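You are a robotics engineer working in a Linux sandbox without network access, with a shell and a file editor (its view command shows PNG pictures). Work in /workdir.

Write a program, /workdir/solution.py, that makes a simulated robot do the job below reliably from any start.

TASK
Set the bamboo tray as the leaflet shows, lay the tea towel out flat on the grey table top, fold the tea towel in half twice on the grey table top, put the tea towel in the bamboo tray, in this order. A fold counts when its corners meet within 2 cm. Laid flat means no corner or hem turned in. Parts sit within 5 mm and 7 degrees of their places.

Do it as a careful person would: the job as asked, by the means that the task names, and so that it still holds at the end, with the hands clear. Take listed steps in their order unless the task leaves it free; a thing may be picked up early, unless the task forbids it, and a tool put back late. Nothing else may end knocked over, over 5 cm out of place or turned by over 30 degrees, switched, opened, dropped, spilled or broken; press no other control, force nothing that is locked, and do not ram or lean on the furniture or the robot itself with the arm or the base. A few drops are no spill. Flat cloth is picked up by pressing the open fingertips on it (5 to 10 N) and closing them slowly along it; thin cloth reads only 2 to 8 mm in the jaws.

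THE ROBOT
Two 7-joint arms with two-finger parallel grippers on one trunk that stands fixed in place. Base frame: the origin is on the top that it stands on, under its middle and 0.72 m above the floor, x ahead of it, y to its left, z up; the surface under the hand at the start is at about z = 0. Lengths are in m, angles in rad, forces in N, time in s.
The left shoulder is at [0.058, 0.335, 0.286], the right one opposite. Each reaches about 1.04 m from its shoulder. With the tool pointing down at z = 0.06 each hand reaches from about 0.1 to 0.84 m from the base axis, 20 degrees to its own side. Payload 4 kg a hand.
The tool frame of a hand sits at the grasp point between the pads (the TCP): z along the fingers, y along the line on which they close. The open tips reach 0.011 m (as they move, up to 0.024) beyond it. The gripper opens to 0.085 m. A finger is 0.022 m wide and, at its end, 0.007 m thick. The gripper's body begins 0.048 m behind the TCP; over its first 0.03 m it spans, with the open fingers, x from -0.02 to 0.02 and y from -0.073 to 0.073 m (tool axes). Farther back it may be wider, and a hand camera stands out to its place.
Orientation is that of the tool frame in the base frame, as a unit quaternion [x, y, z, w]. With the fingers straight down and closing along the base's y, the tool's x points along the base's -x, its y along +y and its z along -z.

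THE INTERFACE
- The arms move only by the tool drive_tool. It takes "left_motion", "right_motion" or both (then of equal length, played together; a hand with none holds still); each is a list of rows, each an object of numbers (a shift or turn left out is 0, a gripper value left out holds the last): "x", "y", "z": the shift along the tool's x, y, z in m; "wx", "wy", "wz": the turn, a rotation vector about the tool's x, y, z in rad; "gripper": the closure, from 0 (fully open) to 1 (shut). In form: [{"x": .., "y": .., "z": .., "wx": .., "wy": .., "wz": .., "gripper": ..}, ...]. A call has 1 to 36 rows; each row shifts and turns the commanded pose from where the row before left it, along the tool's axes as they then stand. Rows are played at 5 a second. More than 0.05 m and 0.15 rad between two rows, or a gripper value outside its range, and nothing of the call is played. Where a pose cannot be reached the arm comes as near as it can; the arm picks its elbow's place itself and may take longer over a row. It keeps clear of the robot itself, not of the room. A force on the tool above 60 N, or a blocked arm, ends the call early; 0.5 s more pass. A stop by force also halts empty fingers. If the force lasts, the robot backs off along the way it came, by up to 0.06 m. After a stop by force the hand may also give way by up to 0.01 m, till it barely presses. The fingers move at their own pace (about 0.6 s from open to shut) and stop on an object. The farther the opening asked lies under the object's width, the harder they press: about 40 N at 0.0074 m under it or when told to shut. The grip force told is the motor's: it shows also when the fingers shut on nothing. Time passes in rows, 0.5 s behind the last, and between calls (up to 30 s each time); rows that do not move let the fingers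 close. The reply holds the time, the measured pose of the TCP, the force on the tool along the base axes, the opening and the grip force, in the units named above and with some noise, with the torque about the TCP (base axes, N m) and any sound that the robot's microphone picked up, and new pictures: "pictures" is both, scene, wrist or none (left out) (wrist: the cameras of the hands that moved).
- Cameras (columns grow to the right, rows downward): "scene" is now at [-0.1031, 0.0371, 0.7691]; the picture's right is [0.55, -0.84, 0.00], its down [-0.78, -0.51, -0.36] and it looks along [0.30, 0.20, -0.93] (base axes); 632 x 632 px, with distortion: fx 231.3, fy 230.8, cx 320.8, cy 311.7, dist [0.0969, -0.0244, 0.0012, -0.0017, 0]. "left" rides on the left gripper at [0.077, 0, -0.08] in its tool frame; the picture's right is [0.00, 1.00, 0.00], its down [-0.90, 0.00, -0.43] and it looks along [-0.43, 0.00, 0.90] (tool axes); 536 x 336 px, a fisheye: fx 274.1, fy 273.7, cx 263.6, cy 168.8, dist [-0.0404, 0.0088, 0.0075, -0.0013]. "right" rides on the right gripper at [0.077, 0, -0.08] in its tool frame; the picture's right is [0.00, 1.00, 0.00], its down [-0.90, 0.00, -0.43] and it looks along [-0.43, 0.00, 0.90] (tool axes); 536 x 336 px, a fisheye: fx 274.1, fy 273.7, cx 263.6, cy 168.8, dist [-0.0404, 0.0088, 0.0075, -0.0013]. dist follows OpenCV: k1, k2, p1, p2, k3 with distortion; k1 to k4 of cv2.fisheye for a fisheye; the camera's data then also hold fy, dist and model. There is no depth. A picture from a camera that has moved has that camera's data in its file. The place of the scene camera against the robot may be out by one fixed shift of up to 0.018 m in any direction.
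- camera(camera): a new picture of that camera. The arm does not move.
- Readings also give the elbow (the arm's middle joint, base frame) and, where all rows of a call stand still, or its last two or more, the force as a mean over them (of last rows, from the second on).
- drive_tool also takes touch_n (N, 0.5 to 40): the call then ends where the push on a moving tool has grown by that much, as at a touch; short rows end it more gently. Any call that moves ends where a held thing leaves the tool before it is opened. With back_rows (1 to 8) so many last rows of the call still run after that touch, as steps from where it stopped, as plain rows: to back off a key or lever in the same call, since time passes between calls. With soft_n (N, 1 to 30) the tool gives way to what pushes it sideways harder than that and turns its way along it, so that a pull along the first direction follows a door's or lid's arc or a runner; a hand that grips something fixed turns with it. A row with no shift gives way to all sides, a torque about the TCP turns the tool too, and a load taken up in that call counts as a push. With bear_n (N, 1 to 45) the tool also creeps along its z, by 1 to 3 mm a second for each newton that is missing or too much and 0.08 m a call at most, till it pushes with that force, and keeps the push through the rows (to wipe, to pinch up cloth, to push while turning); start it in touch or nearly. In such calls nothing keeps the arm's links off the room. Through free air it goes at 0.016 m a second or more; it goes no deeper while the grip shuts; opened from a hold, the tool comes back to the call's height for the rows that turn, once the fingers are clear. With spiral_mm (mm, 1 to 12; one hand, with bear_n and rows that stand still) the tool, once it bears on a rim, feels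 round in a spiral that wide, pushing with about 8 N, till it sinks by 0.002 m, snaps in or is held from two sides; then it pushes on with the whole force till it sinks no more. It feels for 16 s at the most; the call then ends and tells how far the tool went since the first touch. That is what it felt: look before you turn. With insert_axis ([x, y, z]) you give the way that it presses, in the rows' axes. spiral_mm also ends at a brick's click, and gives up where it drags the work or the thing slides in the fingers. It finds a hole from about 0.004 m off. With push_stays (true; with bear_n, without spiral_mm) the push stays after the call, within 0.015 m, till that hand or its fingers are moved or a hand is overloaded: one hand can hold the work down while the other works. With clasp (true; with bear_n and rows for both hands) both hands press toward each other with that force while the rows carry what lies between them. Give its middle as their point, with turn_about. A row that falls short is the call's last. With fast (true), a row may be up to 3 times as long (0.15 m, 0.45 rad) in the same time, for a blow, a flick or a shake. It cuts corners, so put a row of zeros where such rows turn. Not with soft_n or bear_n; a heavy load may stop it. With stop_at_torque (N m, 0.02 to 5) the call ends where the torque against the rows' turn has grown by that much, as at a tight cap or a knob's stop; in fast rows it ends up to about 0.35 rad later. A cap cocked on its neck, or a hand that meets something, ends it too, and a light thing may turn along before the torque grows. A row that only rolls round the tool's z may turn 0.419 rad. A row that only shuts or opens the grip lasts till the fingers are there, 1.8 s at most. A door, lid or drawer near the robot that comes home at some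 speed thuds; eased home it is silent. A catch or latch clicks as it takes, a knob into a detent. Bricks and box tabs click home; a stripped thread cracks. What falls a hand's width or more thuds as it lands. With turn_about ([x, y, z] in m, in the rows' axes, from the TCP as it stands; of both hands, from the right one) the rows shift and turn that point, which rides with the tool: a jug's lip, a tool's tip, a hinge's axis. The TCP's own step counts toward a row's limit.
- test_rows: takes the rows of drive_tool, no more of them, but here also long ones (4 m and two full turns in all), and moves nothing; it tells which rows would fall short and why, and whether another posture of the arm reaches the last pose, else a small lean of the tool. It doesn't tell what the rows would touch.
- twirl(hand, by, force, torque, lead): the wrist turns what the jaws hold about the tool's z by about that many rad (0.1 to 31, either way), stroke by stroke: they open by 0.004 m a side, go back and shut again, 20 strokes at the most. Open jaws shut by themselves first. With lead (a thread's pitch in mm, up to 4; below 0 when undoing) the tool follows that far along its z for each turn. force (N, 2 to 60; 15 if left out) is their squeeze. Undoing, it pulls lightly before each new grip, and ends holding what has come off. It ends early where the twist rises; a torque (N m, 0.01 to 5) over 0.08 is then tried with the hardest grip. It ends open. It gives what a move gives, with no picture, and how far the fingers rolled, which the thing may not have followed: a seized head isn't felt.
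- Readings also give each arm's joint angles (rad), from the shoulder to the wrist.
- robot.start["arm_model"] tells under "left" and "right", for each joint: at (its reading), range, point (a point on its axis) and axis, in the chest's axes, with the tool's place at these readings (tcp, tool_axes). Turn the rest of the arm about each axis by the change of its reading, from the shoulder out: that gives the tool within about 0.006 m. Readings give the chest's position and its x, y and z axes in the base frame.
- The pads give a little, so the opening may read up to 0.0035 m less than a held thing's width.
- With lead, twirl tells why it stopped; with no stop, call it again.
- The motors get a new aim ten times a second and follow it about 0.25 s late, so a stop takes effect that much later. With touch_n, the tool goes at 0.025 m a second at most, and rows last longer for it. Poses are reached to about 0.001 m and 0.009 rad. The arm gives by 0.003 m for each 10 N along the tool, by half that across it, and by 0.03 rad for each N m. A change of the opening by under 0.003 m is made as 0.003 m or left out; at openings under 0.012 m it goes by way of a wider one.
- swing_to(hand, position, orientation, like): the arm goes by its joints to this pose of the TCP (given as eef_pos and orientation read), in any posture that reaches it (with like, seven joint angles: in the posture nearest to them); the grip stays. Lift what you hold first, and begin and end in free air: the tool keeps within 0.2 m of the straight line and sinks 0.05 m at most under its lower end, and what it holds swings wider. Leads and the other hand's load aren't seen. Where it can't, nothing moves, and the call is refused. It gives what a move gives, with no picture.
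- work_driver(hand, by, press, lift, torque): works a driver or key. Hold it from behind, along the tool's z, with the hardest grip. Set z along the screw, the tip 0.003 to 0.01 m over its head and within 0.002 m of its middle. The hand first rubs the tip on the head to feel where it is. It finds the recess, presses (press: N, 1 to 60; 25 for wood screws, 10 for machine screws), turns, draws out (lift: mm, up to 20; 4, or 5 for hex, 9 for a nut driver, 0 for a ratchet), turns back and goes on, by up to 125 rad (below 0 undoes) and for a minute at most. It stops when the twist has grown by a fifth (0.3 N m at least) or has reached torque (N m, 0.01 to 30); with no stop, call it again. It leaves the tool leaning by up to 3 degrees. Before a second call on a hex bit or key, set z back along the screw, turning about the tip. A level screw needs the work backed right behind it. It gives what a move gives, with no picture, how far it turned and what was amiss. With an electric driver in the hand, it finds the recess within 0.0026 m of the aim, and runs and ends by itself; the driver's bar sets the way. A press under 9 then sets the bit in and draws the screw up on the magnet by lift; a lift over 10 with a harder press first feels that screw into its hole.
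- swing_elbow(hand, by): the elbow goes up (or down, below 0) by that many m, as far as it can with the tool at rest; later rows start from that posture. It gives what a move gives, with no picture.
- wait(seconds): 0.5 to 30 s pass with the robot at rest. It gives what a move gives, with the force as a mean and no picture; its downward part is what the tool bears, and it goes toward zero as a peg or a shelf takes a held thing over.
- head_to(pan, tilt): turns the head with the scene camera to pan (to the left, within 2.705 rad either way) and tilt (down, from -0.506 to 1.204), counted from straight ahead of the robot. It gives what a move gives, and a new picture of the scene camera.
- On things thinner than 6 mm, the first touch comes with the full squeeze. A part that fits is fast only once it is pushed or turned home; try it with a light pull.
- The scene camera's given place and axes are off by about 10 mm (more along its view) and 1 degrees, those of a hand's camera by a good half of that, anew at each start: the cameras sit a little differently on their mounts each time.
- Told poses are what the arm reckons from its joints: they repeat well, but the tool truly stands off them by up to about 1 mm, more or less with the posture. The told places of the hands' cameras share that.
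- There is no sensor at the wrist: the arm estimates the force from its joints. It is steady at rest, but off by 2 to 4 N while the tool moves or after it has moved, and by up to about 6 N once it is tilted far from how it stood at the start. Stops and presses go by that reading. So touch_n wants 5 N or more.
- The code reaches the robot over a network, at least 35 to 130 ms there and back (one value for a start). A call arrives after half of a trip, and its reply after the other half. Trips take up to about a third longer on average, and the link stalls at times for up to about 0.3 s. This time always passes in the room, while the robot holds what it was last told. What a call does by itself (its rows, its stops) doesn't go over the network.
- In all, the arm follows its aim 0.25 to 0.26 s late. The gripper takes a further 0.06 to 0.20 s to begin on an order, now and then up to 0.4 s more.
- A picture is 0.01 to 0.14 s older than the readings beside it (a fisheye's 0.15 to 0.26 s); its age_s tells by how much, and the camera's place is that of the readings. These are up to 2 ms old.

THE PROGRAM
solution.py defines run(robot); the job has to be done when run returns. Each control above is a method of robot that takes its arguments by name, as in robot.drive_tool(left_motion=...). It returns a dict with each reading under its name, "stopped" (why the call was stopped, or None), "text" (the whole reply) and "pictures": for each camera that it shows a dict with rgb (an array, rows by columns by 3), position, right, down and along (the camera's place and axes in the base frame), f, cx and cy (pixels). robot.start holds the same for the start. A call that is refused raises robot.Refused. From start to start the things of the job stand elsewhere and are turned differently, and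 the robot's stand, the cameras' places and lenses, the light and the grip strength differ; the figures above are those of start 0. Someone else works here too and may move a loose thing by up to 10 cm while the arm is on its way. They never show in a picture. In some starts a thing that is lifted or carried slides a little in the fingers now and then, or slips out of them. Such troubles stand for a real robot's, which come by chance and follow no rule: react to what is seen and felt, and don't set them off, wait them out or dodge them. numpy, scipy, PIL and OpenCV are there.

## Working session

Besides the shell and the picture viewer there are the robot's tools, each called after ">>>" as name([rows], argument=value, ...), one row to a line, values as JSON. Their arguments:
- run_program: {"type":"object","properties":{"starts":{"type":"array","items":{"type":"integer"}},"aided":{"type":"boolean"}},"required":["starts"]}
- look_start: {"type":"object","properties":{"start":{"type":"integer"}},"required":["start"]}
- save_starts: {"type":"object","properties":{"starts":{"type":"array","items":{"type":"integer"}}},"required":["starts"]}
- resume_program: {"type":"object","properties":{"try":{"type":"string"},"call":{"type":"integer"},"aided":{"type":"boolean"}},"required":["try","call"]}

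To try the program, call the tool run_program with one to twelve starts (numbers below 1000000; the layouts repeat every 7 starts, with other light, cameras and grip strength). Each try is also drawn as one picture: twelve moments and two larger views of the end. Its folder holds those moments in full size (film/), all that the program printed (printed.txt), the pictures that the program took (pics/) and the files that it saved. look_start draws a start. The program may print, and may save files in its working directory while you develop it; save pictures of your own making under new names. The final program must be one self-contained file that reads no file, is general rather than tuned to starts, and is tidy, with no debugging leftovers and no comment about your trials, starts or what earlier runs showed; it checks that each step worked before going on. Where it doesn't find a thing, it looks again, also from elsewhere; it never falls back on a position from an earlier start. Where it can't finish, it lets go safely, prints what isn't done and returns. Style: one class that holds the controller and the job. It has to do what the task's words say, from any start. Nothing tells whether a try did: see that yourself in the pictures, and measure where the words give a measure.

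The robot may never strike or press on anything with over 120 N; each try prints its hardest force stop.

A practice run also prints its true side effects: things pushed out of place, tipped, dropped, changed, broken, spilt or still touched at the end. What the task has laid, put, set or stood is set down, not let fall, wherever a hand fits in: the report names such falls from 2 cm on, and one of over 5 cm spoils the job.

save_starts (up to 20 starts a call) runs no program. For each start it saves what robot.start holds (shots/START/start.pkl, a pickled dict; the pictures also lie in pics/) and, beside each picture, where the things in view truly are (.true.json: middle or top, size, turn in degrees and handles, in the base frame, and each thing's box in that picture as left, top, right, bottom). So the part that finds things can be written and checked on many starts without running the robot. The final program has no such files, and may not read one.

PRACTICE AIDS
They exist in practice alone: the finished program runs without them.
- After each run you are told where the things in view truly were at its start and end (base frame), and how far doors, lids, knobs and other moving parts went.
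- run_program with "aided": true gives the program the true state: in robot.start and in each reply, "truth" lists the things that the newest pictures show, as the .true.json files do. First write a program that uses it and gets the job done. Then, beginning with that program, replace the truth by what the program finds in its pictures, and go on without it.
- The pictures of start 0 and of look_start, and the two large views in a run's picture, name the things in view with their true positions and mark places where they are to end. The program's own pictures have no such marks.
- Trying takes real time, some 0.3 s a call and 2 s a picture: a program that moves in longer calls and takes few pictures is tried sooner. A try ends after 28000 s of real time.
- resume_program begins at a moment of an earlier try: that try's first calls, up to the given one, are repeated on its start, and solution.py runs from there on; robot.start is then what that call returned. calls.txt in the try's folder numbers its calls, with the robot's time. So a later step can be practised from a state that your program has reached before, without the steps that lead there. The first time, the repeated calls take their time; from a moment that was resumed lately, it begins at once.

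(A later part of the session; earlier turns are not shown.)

```bash
cd /workdir && cat src/00_head* src/05_init* src/10_motion* src/20_camera* src/25_table*
```

```text
"""Sets a tea tasting tray as its leaflet shows, then spreads, folds and stows the tea towel.

A pose is [x, y, z, yaw, lean_x, lean_y] in the base frame: the fingers point down, the hand's
camera stands out toward yaw, and the fingertips are tipped along the lean vector (rad).
"""
from itertools import combinations, takewhile

import cv2
import numpy as np
from scipy import ndimage
from scipy.optimize import least_squares
from scipy.sparse.csgraph import connected_components
from scipy.spatial.transform import Rotation

UP = np.array([0.0, 0.0, 1.0])
HANDS = ("left", "right")


class TeaTrayJob:
    WRIST = 0.31

    # The tray in its own axes: half sides, heights, and the wells from the largest to the smallest.
    TRAY = np.array([0.13, 0.16])
    RIM, BLOCK, FLOOR = 0.024, 0.018, 0.006
    WELLS = np.array([[-0.0931, 0.1155], [-0.0143, 0.1155], [0.0534, 0.1155], [0.1063, 0.1155]])
    WELL_RADII = (0.0288, 0.0208, 0.0167, 0.0116)
    RECESS = np.array([0.0, -0.041])
    BOARD = np.array([0.115, 0.075])

    # The parts in the leaflet's order. A part is known by the circles (rings) that it shows at the
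    # height rim; it is gripped with the fingertips depth below its top, and ends with its foot at seat.
    PARTS = {
        "cup": dict(height=0.062, rim=0.062, rings=(0.0283, 0.024), grip=0.055, depth=0.03, well=0, seat=0.006),
        "infuser": dict(height=0.052, rim=0.052, rings=(0.029, 0.0272), grip=0.058, depth=0.013, well=0, seat=0.026,
                        into="cup"),
        "lid": dict(height=0.029, rim=0.011, rings=(0.0293,), grip=0.0156, depth=0.014, well=0, seat=0.071,
                    into="infuser"),
        "bowl": dict(height=0.042, rim=0.042, rings=(0.029, 0.026), grip=0.0565, depth=0.018, well=1, seat=0.006,
                     tint=(-1.0, 2.0, -1.0)),
        "jar": dict(height=0.052, rim=0.051, rings=(0.015,), grip=0.031, depth=0.026, well=2, seat=0.006),
        "timer": dict(height=0.072, rim=0.072, rings=(0.0108,), grip=0.022, depth=0.028, well=3, seat=0.006,
                      tint=(-0.5, 0.0, 0.5)),
    }

    # The towel's stripes cross in a lattice of this pitch and count, and run on to a hem by one of these margins.
    PITCH, LATTICE, MARGINS = 0.04, (9, 7), np.array([0.0145, 0.026])
    # The pixel of the towel's maps, and the opening for a pinch.
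    PIXEL, PINCH = 0.002, 0.038

    def __init__(self, robot):
        self.robot = robot
        self.state = robot.start
        self.arms = robot.start["arm_model"]
        self.mounts = {camera: np.zeros(6) for camera in HANDS + ("scene",)}
        self.edge = None
        self.tray = None
        self.board = None
        self.board_home = None
        self.loose = {}
        self.placed = []
        self.held = []
        self.deeper = 0.0
        self.random = np.random.default_rng(0)

    # ------------------------------------------------------------------ geometry

    @staticmethod
    def wrap(angle):
        return (angle + np.pi) % (2 * np.pi) - np.pi

    @staticmethod
    def heading(angle):
        return np.stack([np.cos(angle), np.sin(angle)], -1)

    @staticmethod
    def bearing(vector):
        return np.arctan2(vector[..., 1], vector[..., 0])

    @staticmethod
    def turned(points, angle):
        c, s = np.cos(angle), np.sin(angle)
        return np.asarray(points, float) @ np.array([[c, s], [-s, c]])

    @staticmethod
    def lifted(points, z):
        points = np.asarray(points, float)
        return np.concatenate([points, np.broadcast_to(z, points.shape[:-1])[..., None]], -1)

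    @staticmethod
    def pose(xy, z, yaw, lean=(0.0, 0.0)):
        return np.array([xy[0], xy[1], z, yaw, lean[0], lean[1]], float)

    @staticmethod
    def raised(pose, by):
        return pose + [0, 0, by, 0, 0, 0]

    @staticmethod
    def tool_axes(pose):
        c, s = np.cos(pose[3]), np.sin(pose[3])
        upright = np.array([[c, s, 0], [s, -c, 0], [0, 0, -1]])
        return Rotation.from_rotvec([pose[5], -pose[4], 0]).as_matrix() @ upright

    @staticmethod
    def tip_reach(width):
        """How far the fingertips stand out beyond the TCP at this opening."""
        return 0.024 - 0.013 * (width / 0.085) ** 2.6

    # ------------------------------------------------------------------ arms

    def here(self, hand):
        axes = Rotation.from_quat(self.state[hand + "_orientation"]).as_matrix()
        lean = axes[:2, 2] / np.sinc(np.arccos(np.clip(-axes[2, 2], -1, 1)) / np.pi)
        upright = Rotation.from_rotvec([-lean[1], lean[0], 0]).as_matrix() @ axes
        return np.r_[self.state[hand + "_eef_pos"], self.bearing(upright[:, 0]), lean]

    def width(self, hand):
        return self.state[hand + "_width"]

    def foot(self, hand):
        """Where the arm stands on the table."""
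        return np.add(self.arms[hand]["point"][0], self.state["chest position"])[:2]

    def outward(self, hand, pose):
        """The bearing of the wrist from the arm's foot."""
        return self.bearing(pose[:2] - self.WRIST * self.tool_axes(pose)[:2, 2] - self.foot(hand))

    def forward_kinematics(self, hand, joints):
        arm = self.arms[hand]
        turn, shift = np.eye(3), np.array(self.state["chest position"], float)
        points, axes = [], []
        for point, axis, rest, angle in zip(arm["point"], arm["axis"], arm["at"], joints):
            points.append(turn @ point + shift)
            axes.append(turn @ axis)
            turn = turn @ cv2.Rodrigues(np.multiply(axis, angle - rest))[0]
            shift = points[-1] - turn @ point
        return turn @ arm["tcp"] + shift, turn @ np.transpose(arm["tool_axes"]), np.array(points), np.array(axes)

    def posture(self, hand, pose):
        """Joint angles that reach the pose with the elbow up, or None."""
        sense, out = self.arms[hand]["axis"][0][2], self.outward(hand, pose)
        joints = np.array([sense * out, 0.6, 0, 1.5, 0, 1.0, sense * self.wrap(pose[3] - out)])
        low, high = np.transpose(self.arms[hand]["range"])
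        wanted = self.tool_axes(pose)
        for _ in range(30):
            tcp, tool, points, axes = self.forward_kinematics(hand, joints)
            error = np.r_[pose[:3] - tcp, 0.3 * Rotation.from_matrix(wanted @ tool.T).as_rotvec()]
            if np.linalg.norm(error) < 1e-3:
                return joints
            jacobian = np.vstack([np.cross(axes, tcp - points).T, 0.3 * axes.T])
            jacobian[:, 2] = 0
            joints += jacobian.T @ np.linalg.solve(jacobian @ jacobian.T + 1e-3 * np.eye(6), error)
            joints = np.clip(joints, low + 0.03, high - 0.03)
        return None

    def reachable(self, hand, pose, level=False):
        """The pose, leaned as little as the arm needs to reach it; if level, both fingertips stay equally high."""
        away = self.heading(self.bearing(pose[:2] - self.foot(hand)))
        if np.linalg.norm(pose[:2] - self.foot(hand)) < 0.35:
            away = -away
        if level:
            away = self.heading(pose[3]) * np.sign(away @ self.heading(pose[3]))
        for lean in np.arange(0, 0.3 if level else 1.1, 0.04):
            leaned = pose + np.r_[0, 0, 0, 0, lean * away]
            if self.posture(hand, leaned) is not None:
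                return leaned
        return pose

    def unwound(self, hand, poses):
        """The present pose and the given ones, with yaws that keep the last joint off its stops."""
        path = [self.here(hand)]
        out = self.outward(hand, path[0])
        joint = self.arms[hand]["axis"][0][2] * self.state[hand + "_joint angles"][6]
        twist = joint + self.wrap(path[0][3] - out - joint)
        for pose in poses:
            new_out = self.outward(hand, pose)
            new_twist = self.wrap(pose[3] - new_out)
            path.append(np.r_[pose[:3], path[-1][3] + new_twist - twist + self.wrap(new_out - out), pose[4:]])
            out, twist = new_out, new_twist

    def drive(self, rows, **options):
        """Plays rows for one hand or both; False if the robot stopped early."""
        for first in range(0, len(next(iter(rows.values()))), 36):
            motion = {hand + "_motion": part[first:first + 36] for hand, part in rows.items()}
            self.state = self.robot.drive_tool(**motion, **options)
            if self.state["stopped"]:
                return False
        return True

    def follow(self, ways, step=0.04, opening=None, gradually=False, **options):
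        """Takes each hand in ways through its poses, in step with the other, by at most step a row."""
        paths = {hand: self.unwound(hand, poses) for hand, poses in ways.items()}
        legs = np.diff(list(paths.values()), axis=1)
        needed = np.maximum(np.linalg.norm(legs[..., :3], axis=-1) / step,
                            np.linalg.norm(legs[..., 3:], axis=-1) / min(0.13, 4 * step))
        counts = np.maximum(1, np.ceil(needed.max(0))).astype(int)
        rows = {}
        for hand, path in paths.items():
            poses = [path[0]]
            for start, end, count in zip(path, path[1:], counts):
                poses.extend(np.linspace(start, end, count + 1)[1:])
            rows[hand] = []
            for start, end in zip(poses, poses[1:]):
                axes = self.tool_axes(start)
                turn = Rotation.from_matrix(axes.T @ self.tool_axes(end)).as_rotvec()
                values = np.r_[axes.T @ (end - start)[:3], turn].tolist()
                rows[hand].append(dict(zip(("x", "y", "z", "wx", "wy", "wz"), values)))
            if opening is not None:
                widths = np.linspace(self.width(hand), opening, len(poses) if gradually else 2)[1:]
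                for row, width in zip(rows[hand], widths):
                    row["gripper"] = self.closure(width)
        return self.drive(rows, **options)

    def move(self, hand, *poses, **options):
        return self.follow({hand: poses}, **options)

    def miss(self, hand, pose):
        return np.linalg.norm(self.here(hand)[:3] - pose[:3])

    def swing(self, hand, pose):
        """Goes to a pose in free air by the joints, which also brings the elbow up."""
        joints = self.posture(hand, pose)
        if joints is None:
            return False
        try:
            self.state = self.robot.swing_to(
                hand=hand, position=pose[:3].tolist(), like=joints.tolist(),
                orientation=Rotation.from_matrix(self.tool_axes(pose)).as_quat().tolist())
        except self.robot.Refused:
            return False
        return self.miss(hand, pose) < 0.01

    @staticmethod
    def closure(opening):
        return float(np.clip(1 - opening / 0.085, 0, 1))

    def set_opening(self, hands, opening, rows=1):
        """Opens or shuts the fingers, the more slowly the more rows it is spread over."""
        motion = {hand: [{"gripper": self.closure(width)}
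                         for width in np.linspace(self.width(hand), opening, rows + 1)[1:]] for hand in hands}
        self.drive(motion)


    # ------------------------------------------------------------------ cameras

    def look(self, camera):
        """A picture taken once the arms have settled."""
        self.state = self.robot.wait(seconds=0.5)
        view = dict(self.robot.camera(camera=camera)["pictures"][camera], camera=camera)
        if camera in HANDS:
            view.update(pose=self.here(camera), width=self.width(camera))
        return view

    def viewpoint(self, hand, target, distance, yaw):
        """A pose within reach from which the hand's camera has the target in the middle of its free view."""
        away = self.heading(self.bearing(target[:2] - self.foot(hand)))
        if np.linalg.norm(target[:2] - self.foot(hand)) < 0.35:
            away = -away
        for tip in np.arange(0, 1.1, 0.06):
            pose = self.pose(target, 0, yaw, tip * away)
            pose[:3] = target - self.tool_axes(pose) @ [0.05 - 0.25 * distance, 0, distance]
            if self.posture(hand, pose) is not None:
                break
        return pose

    def look_at(self, hand, target, distance, yaw):
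        self.move(hand, self.viewpoint(hand, target, distance, yaw))
        return self.look(hand)

    def camera_frame(self, view, mount=None):
        mount = self.mounts[view["camera"]] if mount is None else mount
        axes = np.column_stack([view["right"], view["down"], view["along"]])
        return view["position"] + axes @ mount[:3], axes @ cv2.Rodrigues(mount[3:])[0]

    def project(self, view, points):
        position, axes = self.camera_frame(view)
        x, y, z = np.moveaxis((points - position) @ axes, -1, 0)
        k = view["dist"]
        if view["model"] == "fisheye":
            radius = np.hypot(x, y) + 1e-9
            angle = np.arctan2(radius, z)
            scale = angle * np.polyval([k[3], k[2], k[1], k[0], 1], angle ** 2) / radius
            a, b, outside = x * scale, y * scale, angle > 1.08
        else:
            x, y = x / np.maximum(z, 0.01), y / np.maximum(z, 0.01)
            square = x * x + y * y
            scale = np.polyval([k[4], k[1], k[0], 1], square)
            a = x * scale + 2 * k[2] * x * y + k[3] * (square + 2 * x * x)
            b = y * scale + 2 * k[3] * x * y + k[2] * (square + 2 * y * y)
            outside = square > 3.5
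        pixels = np.stack([view["f"] * a + view["cx"], view["fy"] * b + view["cy"]], -1)
        return np.where(outside[..., None], -99.0, pixels)

    def unhidden(self, view):
        """The picture as floats, blank (NaN) where the camera's own fingers stand in it."""
        picture = view["rgb"].astype(np.float32)
        if view["camera"] in HANDS:
            gap, tip = view["width"] / 2, self.tip_reach(view["width"])
            links = [(0.0125, gap - 0.001, gap + 0.009, tip + 0.001), (0.0125, gap - 0.001, gap + 0.016, tip - 0.038),
                     (0.021, 0.7 * gap - 0.008, 0.6 * gap + 0.042, -0.042), (0.021, 0, 0.07, -0.056)]
            hidden = np.zeros(picture.shape[:2], np.uint8)
            for side in (-1, 1):
                for pair in zip(links, links[1:]):
                    box = np.array([[x, side * y, z] for half, *ys, z in pair for x in (-half, half) for y in ys])
                    pixels = self.project(view, view["pose"][:3] + box @ self.tool_axes(view["pose"]).T)
                    cv2.fillConvexPoly(hidden, cv2.convexHull(pixels[pixels[:, 0] > -99].astype(np.int32)), 1)
            picture[hidden > 0] = np.nan
        return picture

    def sample(self, view, points):
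        """The colours that the picture shows at a two-dimensional array of points; NaN where it shows none."""
        pixels = self.project(view, points).astype(np.float32)
        return cv2.remap(self.unhidden(view), pixels, None, cv2.INTER_LINEAR, borderValue=(np.nan,) * 3)

    @staticmethod
    def grid(centre, half, pitch):
        """Points round the centre, with x growing along the columns and y along the rows."""
        steps = np.arange(-round(half / pitch), round(half / pitch) + 1) * pitch
        return np.stack(np.meshgrid(steps, steps), -1) + centre[:2]

    @staticmethod
    def brightness(colours):
        return colours.mean(-1) / (np.nansum(colours) / (np.isfinite(colours).sum() + 1) + 1)

    @staticmethod
    def warmth(colours):
        return (colours[..., 0] - colours[..., 2]) / (colours.sum(-1) + 20)

    def edge_points(self, view, shade, points, normals, reach):
        """Where the shade rises most steeply along each normal, and whether that is a clear edge."""
        steps = np.linspace(-reach, reach, 41)
        normals = self.lifted(normals, 0)
        profiles = shade(self.sample(view, points[:, None] + steps[:, None] * normals[:, None]))
        slopes = ndimage.gaussian_filter1d(profiles, max(1, 0.016 / reach), axis=1, order=1, mode="nearest")
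        seen = np.isfinite(slopes).all(1)
        slopes = np.nan_to_num(slopes)
        best = slopes[:, 1:-1].argmax(1) + 1
        before, peak, after = (slopes[np.arange(len(points)), best + k] for k in (-1, 0, 1))
        shifts = steps[best] + np.clip((before - after) / (2 * (before - 2 * peak + after) - 1e-9), -1, 1) * reach / 20
        return points + shifts[:, None] * normals, seen & (peak > 0.001) & (peak > before) & (peak > after)

    @staticmethod
    def outlines(mask):
        return cv2.findContours(mask.astype(np.uint8), cv2.RETR_EXTERNAL, cv2.CHAIN_APPROX_NONE)[0]

    def best_rectangle(self, mask, points, size):
        """Middle and turn (x, y, yaw) of the patch in the mask that is a rectangle of these half sides, or None."""
        best, least = None, 0.022
        for outline in self.outlines(ndimage.binary_opening(mask, iterations=2)):
            corners = points[outline[:, 0, 1], outline[:, 0, 0]].astype(np.float32)
            middle, sides, turn = cv2.minAreaRect(corners)
            for halves, quarter in ((sides, 0), (sides[::-1], 90)):
                error = np.abs(np.divide(halves, 2) - size).max()
                if error < least and cv2.contourArea(cv2.convexHull(corners)) > 0.75 * sides[0] * sides[1]:
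                    best, least = np.r_[middle, np.radians(turn + quarter)], error
        return best

    # ------------------------------------------------------------------ the table

    def spot(self, along, inward):
        """The point so far along the table's free edge, counted from the robot, and so far in from that edge."""
        return self.turned(np.stack([along, np.add(inward, self.edge[1])], -1), self.edge[0])

    def on_table(self, points):
        """The inverse of spot."""
        return self.turned(np.asarray(points)[..., :2], -self.edge[0]) - [0, self.edge[1]]

    def over(self, along, inward, z, yaw=0.0, lean=0.0, toward=0.0):
        """A pose given on the table, with its angles in degrees from the free edge's direction."""
        yaw, toward = self.edge[0] + np.radians([yaw, toward])
        return self.pose(self.spot(along, inward), z, yaw, np.radians(lean) * self.heading(toward))

    def spot_edge(self, view):
        """Finds the table's free edge roughly: the longest straight step to the dark floor, on the robot's right."""
        points = self.grid(np.array([0.45, 0.0]), 0.6, 0.005)
        shade = self.brightness(self.sample(view, self.lifted(points, 0)))
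        slopes = np.nan_to_num(np.stack([ndimage.gaussian_filter(shade, 1, order=o) for o in ((0, 1), (1, 0))], -1))
        lines = []
        for angle in np.radians(np.arange(0, 90, 0.5)):
            inward = self.heading(angle + np.pi / 2)
            votes, bounds = np.histogram(points @ inward, 50, (-0.7, -0.2), weights=np.tanh(10 * slopes @ inward))
            lines.append((votes.max(), angle, bounds[votes.argmax()] + 0.005))
        self.edge = np.array(max(lines)[1:])
        return max(lines)[0] > 100

    def fit_edge(self, views):
        """Measures the free edge closely; False if it doesn't show as a straight line."""
        along = np.arange(0.1, 0.7, 0.01)
        normals = np.tile(self.heading(self.edge[0] + np.pi / 2), (len(along), 1))
        for reach in (0.06, 0.008):
            points = self.lifted(self.spot(along, 0 * along), 0)
            edges = [self.edge_points(view, self.brightness, points, normals, reach) for view in views]
            found = np.vstack([places[clear, :2] for places, clear in edges])
            if len(found) < 20:
                return False
            fit = least_squares(lambda edge: found @ self.heading(edge[0] + np.pi / 2) - edge[1], self.edge,
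                                loss="cauchy", f_scale=reach / 8)
            self.edge = fit.x
        return np.median(np.abs(fit.fun)) < 0.002

    def table_colour(self, view):
        """The colour that the grey table top has in this picture."""
        along, inward = np.meshgrid(np.arange(-0.1, 0.95, 0.01), np.arange(0.01, 0.46, 0.01))
        colours = self.sample(view, self.lifted(self.spot(along, inward), 0)).reshape(-1, 3)
        colours = colours[np.isfinite(colours).all(1)]
        warmth = self.warmth(colours)
        return np.median(colours[warmth <= np.percentile(warmth, 25) + 0.01], axis=0)
```

```bash
cd /workdir && cat src/55_spread*
```

```text
    # ------------------------------------------------------------------ spreading the towel

    def park(self, *hands):
        """Takes the hands up and out of the way."""
        spots = {"left": self.over(0.68, 0.34, 0.33), "right": self.over(-0.08, -0.26, 0.3, -60)}
        ways = {}
        for hand in hands:
            pose = self.here(hand)
            ways[hand] = [self.reachable(hand, self.pose(pose, max(pose[2], 0.2), pose[3], pose[4:])), spots[hand]]
        self.follow(ways, opening=0.085)
        for hand in hands:
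            if abs(self.state[hand + "_joint angles"][2]) > 0.9:
                self.swing(hand, spots[hand])

    def see_towel(self):
        """The map of the free part of the table, or None if the towel doesn't show there."""
        middle = self.spot(0.31, 0.2)
        if self.on_table(self.here("left"))[0] < 0.6 or self.here("left")[2] < 0.3:
            self.park("left")
        self.rise("right", 0.15)
        self.move("right", self.viewpoint("right", self.lifted(middle, 0), 0.385, self.edge[0]), opening=0.085)
        return self.towel_map(self.look("right"), middle, 0.34)

    def can_pinch(self, hand, point, yaw, opening=PINCH):
        pose = self.reachable(hand, self.pose(point, 0.024, yaw), level=True)
        points = self.hand_points(pose, opening + self.deeper)
        off_board = np.abs(self.turned(points[points[:, 2] < 0.01, :2] - self.board[:2], -self.board[2])) > self.BOARD + 0.005
        return self.on_table(point)[1] > 0.012 and off_board.any(1).all() and self.clearance(points) > 0.006 \
            and self.posture(hand, pose) is not None

    def pinch(self, poses, openings):
        """Presses the open fingertips on the cloth and closes them slowly along it.

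        False if a hand has none; the next pinch is then wider, and farther in from the hem.
        """
        def at(*heights):
            return {hand: [self.reachable(hand, self.pose(pose, z, pose[3]), level=z < 0.1) for z in heights]
                    for hand, pose in poses.items()}

        def jaws(*parts):
            return {hand: [{"gripper": self.closure(part * (opening + self.deeper))} for part in parts]
                    for hand, opening in zip(poses, openings)}

        widest = max(openings) + self.deeper
        self.drive(jaws(1))
        self.follow(at(0.2, 0.07, 0.038))
        self.follow(at(self.tip_reach(widest) + 0.004), step=0.004, touch_n=5)
        self.drive(jaws(1, 1, *np.linspace(1, 0, 1 + round(widest / 0.0095)), 0), bear_n=8)
        self.follow({hand: [self.raised(self.here(hand), 0.008)] for hand in poses})
        caught = all(self.has_cloth(hand) for hand in poses)
        self.deeper = 0.0 if caught else min(self.deeper + 0.008, 0.024)
        if not caught:
            self.let_go(list(poses))
        return caught

    def straddle(self, towel, hand, pose):
        """The place and the opening for a pinch; at a narrow tip of the towel both fingers come down beside it."""
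        along, across = self.turned(towel["points"][towel["area"]] - pose[:2], -pose[3]).T
        across = across[(np.abs(along) < 0.008) & (np.abs(across) < 0.07)]
        if len(across) > 0 and np.ptp(across) < 0.058:
            point = pose[:2] + (across.min() + across.max()) / 2 * self.heading(pose[3] + np.pi / 2)
            opening = max(self.PINCH, np.ptp(across) + 0.014)
            self.note('straddle',hand,opening)
            if self.can_pinch(hand, point, pose[3], opening):
                return self.pose(point, 0, pose[3]), opening
        return pose, self.PINCH

    def has_cloth(self, hand):
        return 0.0012 < self.width(hand) < 0.03

    def let_go(self, hands, opening=0.04):
        """Opens the fingers a little and draws them back along their length."""
        self.set_opening(hands, opening, rows=2)
        self.follow({hand: [self.here(hand) - np.r_[0.05 * self.tool_axes(self.here(hand))[:, 2], 0, 0, 0]]
                     for hand in hands}, step=0.02)

    def comb_out(self, hands, forward, ahead=0.032, higher=0.0):
        """Lets go just above the table; the rear fingers brush the pinched parts forward and press them flat."""
        starts = {hand: self.here(hand) for hand in hands}
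        tips = {hand: pose[:2] + self.tip_reach(0) * self.tool_axes(pose)[:2, 2] for hand, pose in starts.items()}

        def at(*way):
            return {hand: [self.reachable(hand, self.pose(tips[hand] + by * forward, 0.035 + up, pose[3]), level=True)
                           for by, up in way] for hand, pose in starts.items()}

        self.mark('SUB held%d' % len(hands))
        self.set_opening(hands, 0.03, rows=3)
        self.mark('SUB open%d' % len(hands))
        self.follow(at((0, higher), (ahead, higher), (ahead, 0)), step=0.01)
        self.mark('SUB comb%d' % len(hands))
        self.drive({hand: [{}] * 6 for hand in hands}, bear_n=8)
        self.follow(at((ahead, 0.05)), step=0.02)

    def iron(self, corner, outward):
        """Holds the cloth with one fingertip and strokes the other out over the corner, which opens and flattens it."""
        anchor = corner - 0.088 * outward
        reach = self.bearing(anchor - self.foot("right"))
        yaw = reach + self.wrap(2 * (self.bearing(outward) + np.pi / 2 - reach)) / 2
        lean = self.reachable("right", self.pose(anchor + 0.04 * outward, 0.02, yaw), level=True)[4:]

        def at(width, z):
            rise = np.interp(width, (0.05, 0.057, 0.072, 0.08), (0, 0.012, 0.006, 0))
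            pose = self.pose(anchor, 0, yaw, lean + np.arcsin(rise / width) * outward)
            _, sideways, down = self.tool_axes(pose).T
            sideways = sideways * np.sign(sideways[:2] @ outward)
            return np.r_[self.lifted(anchor, z) + (width / 2 + 0.0035) * sideways - self.tip_reach(width) * down, pose[3:]]

        widths = list(takewhile(lambda width: self.clearance(self.hand_points(at(width, 0), width)) > 0,
                                np.linspace(0.03, 0.085, 17)[1:]))
        if not widths:
            return
        self.move("right", self.reachable("right", at(0.03, 0.07)), at(0.03, 0.008), opening=0.03)
        self.drive({"right": [{}] * 7}, bear_n=6)
        z = self.here("right")[2] - at(0.03, 0)[2]
        self.move("right", *(at(width, z) for width in widths), opening=widths[-1], gradually=True, bear_n=6)
        self.rise("right", 0.08)

    def trail(self, hand):
        """Lays the towel that hangs from one hand across the free table, so that it trails behind the hand."""
        pose = self.here(hand)
        way = [(0.15, 0.02, 0.41), (0.18, 0.05, 0.36), (0.31, 0.21, 0.2), (0.42, 0.36, 0.036)]
        way = [self.pose(pose, max(pose[2], 0.3), pose[3], pose[4:])] + [self.over(*place, -37) for place in way]
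        self.move(hand, *(self.reachable(hand, pose, level=pose[2] < 0.1) for pose in way), step=0.03)
        self.let_go([hand], 0.03)

    def search_towel(self):
        """The map of the towel, wherever it lies on the table."""
        self.park("right")
        self.rise("left", 0.25)
        for along, inward in ((0.89, 0.4), (0.85, 0.15), (0.6, 0.25), (0.85, 0.6), (0.3, 0.3), (0.1, 0.3)):
            target = self.spot(along, inward)
            towel = self.towel_map(self.look_at("left", self.lifted(target, 0), 0.27, self.edge[0]), target, 0.3)
            if towel is not None and len(towel["dots"]) > 5:
                return towel
        raise RuntimeError("the tea towel was not found")

    def draw_out(self, towel):
        """Takes the towel by its plainest corner, or else far from where it was held, and trails it across the table."""
        middle = towel["dots"].mean(0)
        grips = [(0.1 * corner, point, self.bearing(way) - np.pi / 2)
                 for point, way, _, corner in zip(*self.hem_points(towel)) if corner > 2]
        grips += [(0.5 * min(np.linalg.norm(point - place) for place in self.held or [middle]), point, self.bearing(middle - point))
                  for point in self.rim_points(towel)]
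        for _, point, yaw in sorted(grips, key=lambda grip: -grip[0] - 0.02 * self.random.random()):
            yaw += np.pi * (abs(self.wrap(yaw - self.bearing(point - self.foot("left")))) > 2.7)
            if self.can_pinch("left", point, yaw):
                break
        else:
            raise RuntimeError("the tea towel lies out of reach")
        self.note('draw',self.on_table(point))
        self.park("right")
        if self.pinch({"left": self.pose(point, 0, yaw)}, [self.PINCH]):
            along, inward = self.on_table(middle)
            way = [self.pose(point, 0.1, yaw), self.pose((point + middle) / 2, 0.3, yaw)]
            if along > 0.5:
                way += [self.over(along - 0.02, inward - 0.05, 0.48, -37), self.over(along - 0.07, 0.18, 0.49, -37)]
            self.move("left", *(self.reachable("left", pose) for pose in way + [self.over(0.35, 0.11, 0.49, -37)]))
            self.trail("left")

    def pair(self, middle, z, direction, span, skew):
        """Poses for both hands on a line through the middle, the left one toward the direction, cameras inward."""
        half = span / 2 * self.heading(direction)
        return {"left": self.reachable("left", self.pose(middle + half, z, direction + np.pi + skew), level=z < 0.1),
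                "right": self.reachable("right", self.pose(middle - half, z, direction + skew), level=z < 0.1)}

    def follow_pairs(self, *pairs, **options):
        return self.follow({hand: [pair[hand] for pair in pairs] for hand in HANDS}, **options)

    def choose_grips(self, options):
        """Of the scored pairs of points the best that both hands can pinch, or None."""
        slant = self.edge[0] + np.pi / 4
        for score, *points in sorted(options, key=lambda option: -option[0])[:200]:
            right, left = sorted(points, key=lambda point: point @ self.heading(slant))
            middle, direction, span = (left + right) / 2, self.bearing(left - right), np.linalg.norm(left - right)
            direction, skew = slant + self.wrap(direction - slant), 0.45 * (span < 0.225)
            if span > 0.19 and self.on_table(left)[0] > 0.28 and np.all(np.abs(self.on_table([left, right]) - [0.285, 0.225]) < 0.22) and all(
                    self.can_pinch(hand, pose[:2], pose[3])
                    for hand, pose in self.pair(middle, 0.024, direction, span, skew).items()):
                self.note('grips',score,self.on_table(middle),np.degrees(direction-self.edge[0]),span)
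                return middle, direction, span, skew
        return None

    def hem_grips(self, towel):
        """Grips at the ends of the longest stretch of one hem, or None.

        A hem may run on over another layer to the end of the outline; where its row of crossings doesn't show, it
        counts for less. Hems toward the table's edge and the tray are liked best.
        """
        (points, ways, hems, corners), rim = self.hem_points(towel), self.rim_points(towel)
        options = []
        for hem in np.unique(hems):
            own, way = points[hems == hem], self.heading(self.bearing(ways[hems == hem].sum(0)))
            along, middle = self.turned(way, np.pi / 2), own.mean(0)
            row = self.crossings_beside(towel, hem) @ along
            grips = [(point, -0.5 * abs((point - middle) @ way)) for point in rim[np.abs((rim - middle) @ way) < 0.03]]
            grips += [(point, 0.12 * (corner > 1)) for point, corner in zip(own, corners[hems == hem])]
            liking = 0.03 * way @ self.heading(self.edge[0] - np.pi / 4)
            for (first, bonus), (second, other_bonus) in combinations(grips, 2):
                stretch = np.sort([first @ along, second @ along])
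                unseen = max(row.min() - stretch[0], 0) + max(stretch[1] - row.max(), 0)
                if 0.19 < np.ptp(stretch) < 0.35 and unseen < 0.6 * np.ptp(stretch):
                    score = np.ptp(stretch) - 0.5 * unseen + bonus + other_bonus + liking
                    options.append((score + 0.01 * self.random.random(), first, second))
        return self.choose_grips(options)

    def diagonal_grips(self, towel):
        """Grips at two opposite corners, or None unless the towel's outline is long enough to reach from one to the other."""
        options = [(np.linalg.norm(first - second), first, second) for first, second in combinations(self.rim_points(towel), 2)]
        return self.choose_grips([option for option in options if option[0] > 0.33])

    def sweep(self, end, direction, span, skew, sense, way, **combing):
        """Lays down what hangs from both hands, going by way of these distances before the end and these heights.

        False where one hand has lost its hold, so that the other had to trail the towel.
        """
        forward = sense * self.heading(direction + np.pi / 2)
        if all(self.has_cloth(hand) for hand in HANDS):
            poses = (self.pair(end - back * forward, z, direction, span, skew) for back, z in way)
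            self.follow_pairs(*poses, step=0.025)
        holders = [hand for hand in HANDS if self.has_cloth(hand)]
        if len(holders) == 2 and self.here("left")[2] < 0.06:
            self.comb_out(HANDS, forward, **combing)
            return True
        idle = [hand for hand in HANDS if hand not in holders[:1]]
        self.let_go(idle)
        self.park(*idle)
        for hand in holders[:1]:
            self.trail(hand)
        return False

    def lay_out(self, middle, direction, span, skew, backward):
        """Lifts the pinched towel with both hands, pulls it taut between them and lays it down behind them.

        Held by a hem, it is drawn in over the table's edge, which combs out the low hem, or else backward to the edge.
        False if it has ended up trailing from one hand.
        """
        centre, slant = self.spot(0.283, 0.198), self.edge[0] + np.pi / 4
        self.follow_pairs(self.pair(middle, 0.12, direction, span - 0.006, skew),
                          self.pair((middle + centre) / 2, 0.28, (direction + slant) / 2, span - 0.006, skew),
                          self.pair(centre, 0.39, slant, span - 0.006, skew))
        if all(self.has_cloth(hand) for hand in HANDS):
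            self.follow_pairs(self.pair(centre, 0.39, slant, 0.43, skew), step=0.0013, touch_n=5)
        span = np.linalg.norm(self.here("left")[:2] - self.here("right")[:2]) - 0.005
        self.note('span',span,self.width('left'),self.width('right'),backward)
        if span > 0.35:
            return self.sweep(centre, slant, span, skew, 1,
                              [(0.25, 0.39), (0.25, 0.27), (0.17, 0.21), (0.085, 0.135), (0.04, 0.085), (0, 0.034)])
        along, inward, z = min(0.308, 0.466 - span / 2), 0.32, 0.225
        if span < 0.275:
            along, inward, z = max(0.305, 0.435 - span / 2), 0.37, 0.305
        elif backward:
            return self.sweep(self.spot(along, 0.07), self.edge[0], span, skew, -1,
                              [(0.33, 0.35), (0.33, 0.3), (0.28, 0.235), (0.2, 0.19), (0.06, 0.075), (0, 0.036)])
        return self.sweep(self.spot(along, inward), self.edge[0], span, skew, 1,
                          [(inward + 0.05, 0.39), (inward + 0.05, z), (inward - 0.11, z), (0.06, 0.075), (0, 0.036)])

    def lay_anew(self, towel, grips, first):
        """Pinches the towel at these grips and lays it out; None if the pinch has missed.

        A towel that is nearly open keeps its face up, since turning it over creases its corners.
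        """
        middle, direction = grips[:2]
        poses = self.pair(middle, 0.024, *grips[1:])
        pinches = [(pose, self.PINCH) if first else self.straddle(towel, hand, pose) for hand, pose in poses.items()]
        if not self.pinch(dict(zip(HANDS, (pose for pose, _ in pinches))), [opening for _, opening in pinches]):
            return None
        lies_beyond = (towel["dots"].mean(0) - middle) @ self.heading(direction + np.pi / 2) > 0
        return self.lay_out(*grips, backward=lies_beyond and len(towel["dots"]) >= 48)

    def lies_ready(self, towel):
        """Whether the towel lies open on the free table, with its long sides along the table's edge."""
        if not self.lies_open(towel):
            return False
        along, inward = self.on_table(self.towel_corners(towel, self.margins(towel))).T
        self.note('ready',along,inward)
        return 0.1 < along.min() < along.max() < 0.502 and 0 < inward.min() < inward.max() < 0.4 \
            and np.ptp(along) > np.ptp(inward) + 0.04

    def spread_towel(self):
        """Picks the towel up and lays it down till it lies flat; gives its map.

        When laying no longer brings more of its crossings to light, it is drawn out anew by another part.
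        """
        most, idle, allowed = 0, 0, 0.012
        for _ in range(40):
            towel = self.see_towel()
            self.mark('SEEN')
            if self.lies_ready(towel):
                hems, corners = self.turned_in(towel)
                if max(hems, corners.max()) < 0.035:
                    places = self.towel_corners(towel, self.margins(towel))
                    for ends in np.ndindex(2, 2):
                        if ends[1] or corners[ends] > 0.005:
                            self.iron(places[ends], (2 * np.array(ends) - 1) @ self.towel_axes(towel) / np.sqrt(2))
                    towel = self.see_towel()
                    self.mark('IRONED')
                    if self.lies_open(towel) and max(map(np.max, self.turned_in(towel))) < allowed:
                        return towel
                    allowed = min(allowed + 0.002, 0.02)
            shown = 0 if towel is None else len(towel["dots"])
            grips = None
            if shown <= 5:
                towel = self.search_towel()
            elif most == 0:
                grips = self.diagonal_grips(towel) or self.hem_grips(towel)
            elif shown > most + 3 or idle < (2 if shown < 48 else 8):
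                grips = self.hem_grips(towel)
            if grips is None:
                self.draw_out(towel)
                most = 0
            elif (laid := self.lay_anew(towel, grips, most == 0)) is not None:
                idle = 1 if shown > most + 3 else idle + 1
                most = max(most, shown) if laid else 0
            self.held = [self.here(hand)[:2] for hand in HANDS if self.here(hand)[2] < 0.15]
        raise RuntimeError("the tea towel could not be laid flat")
```

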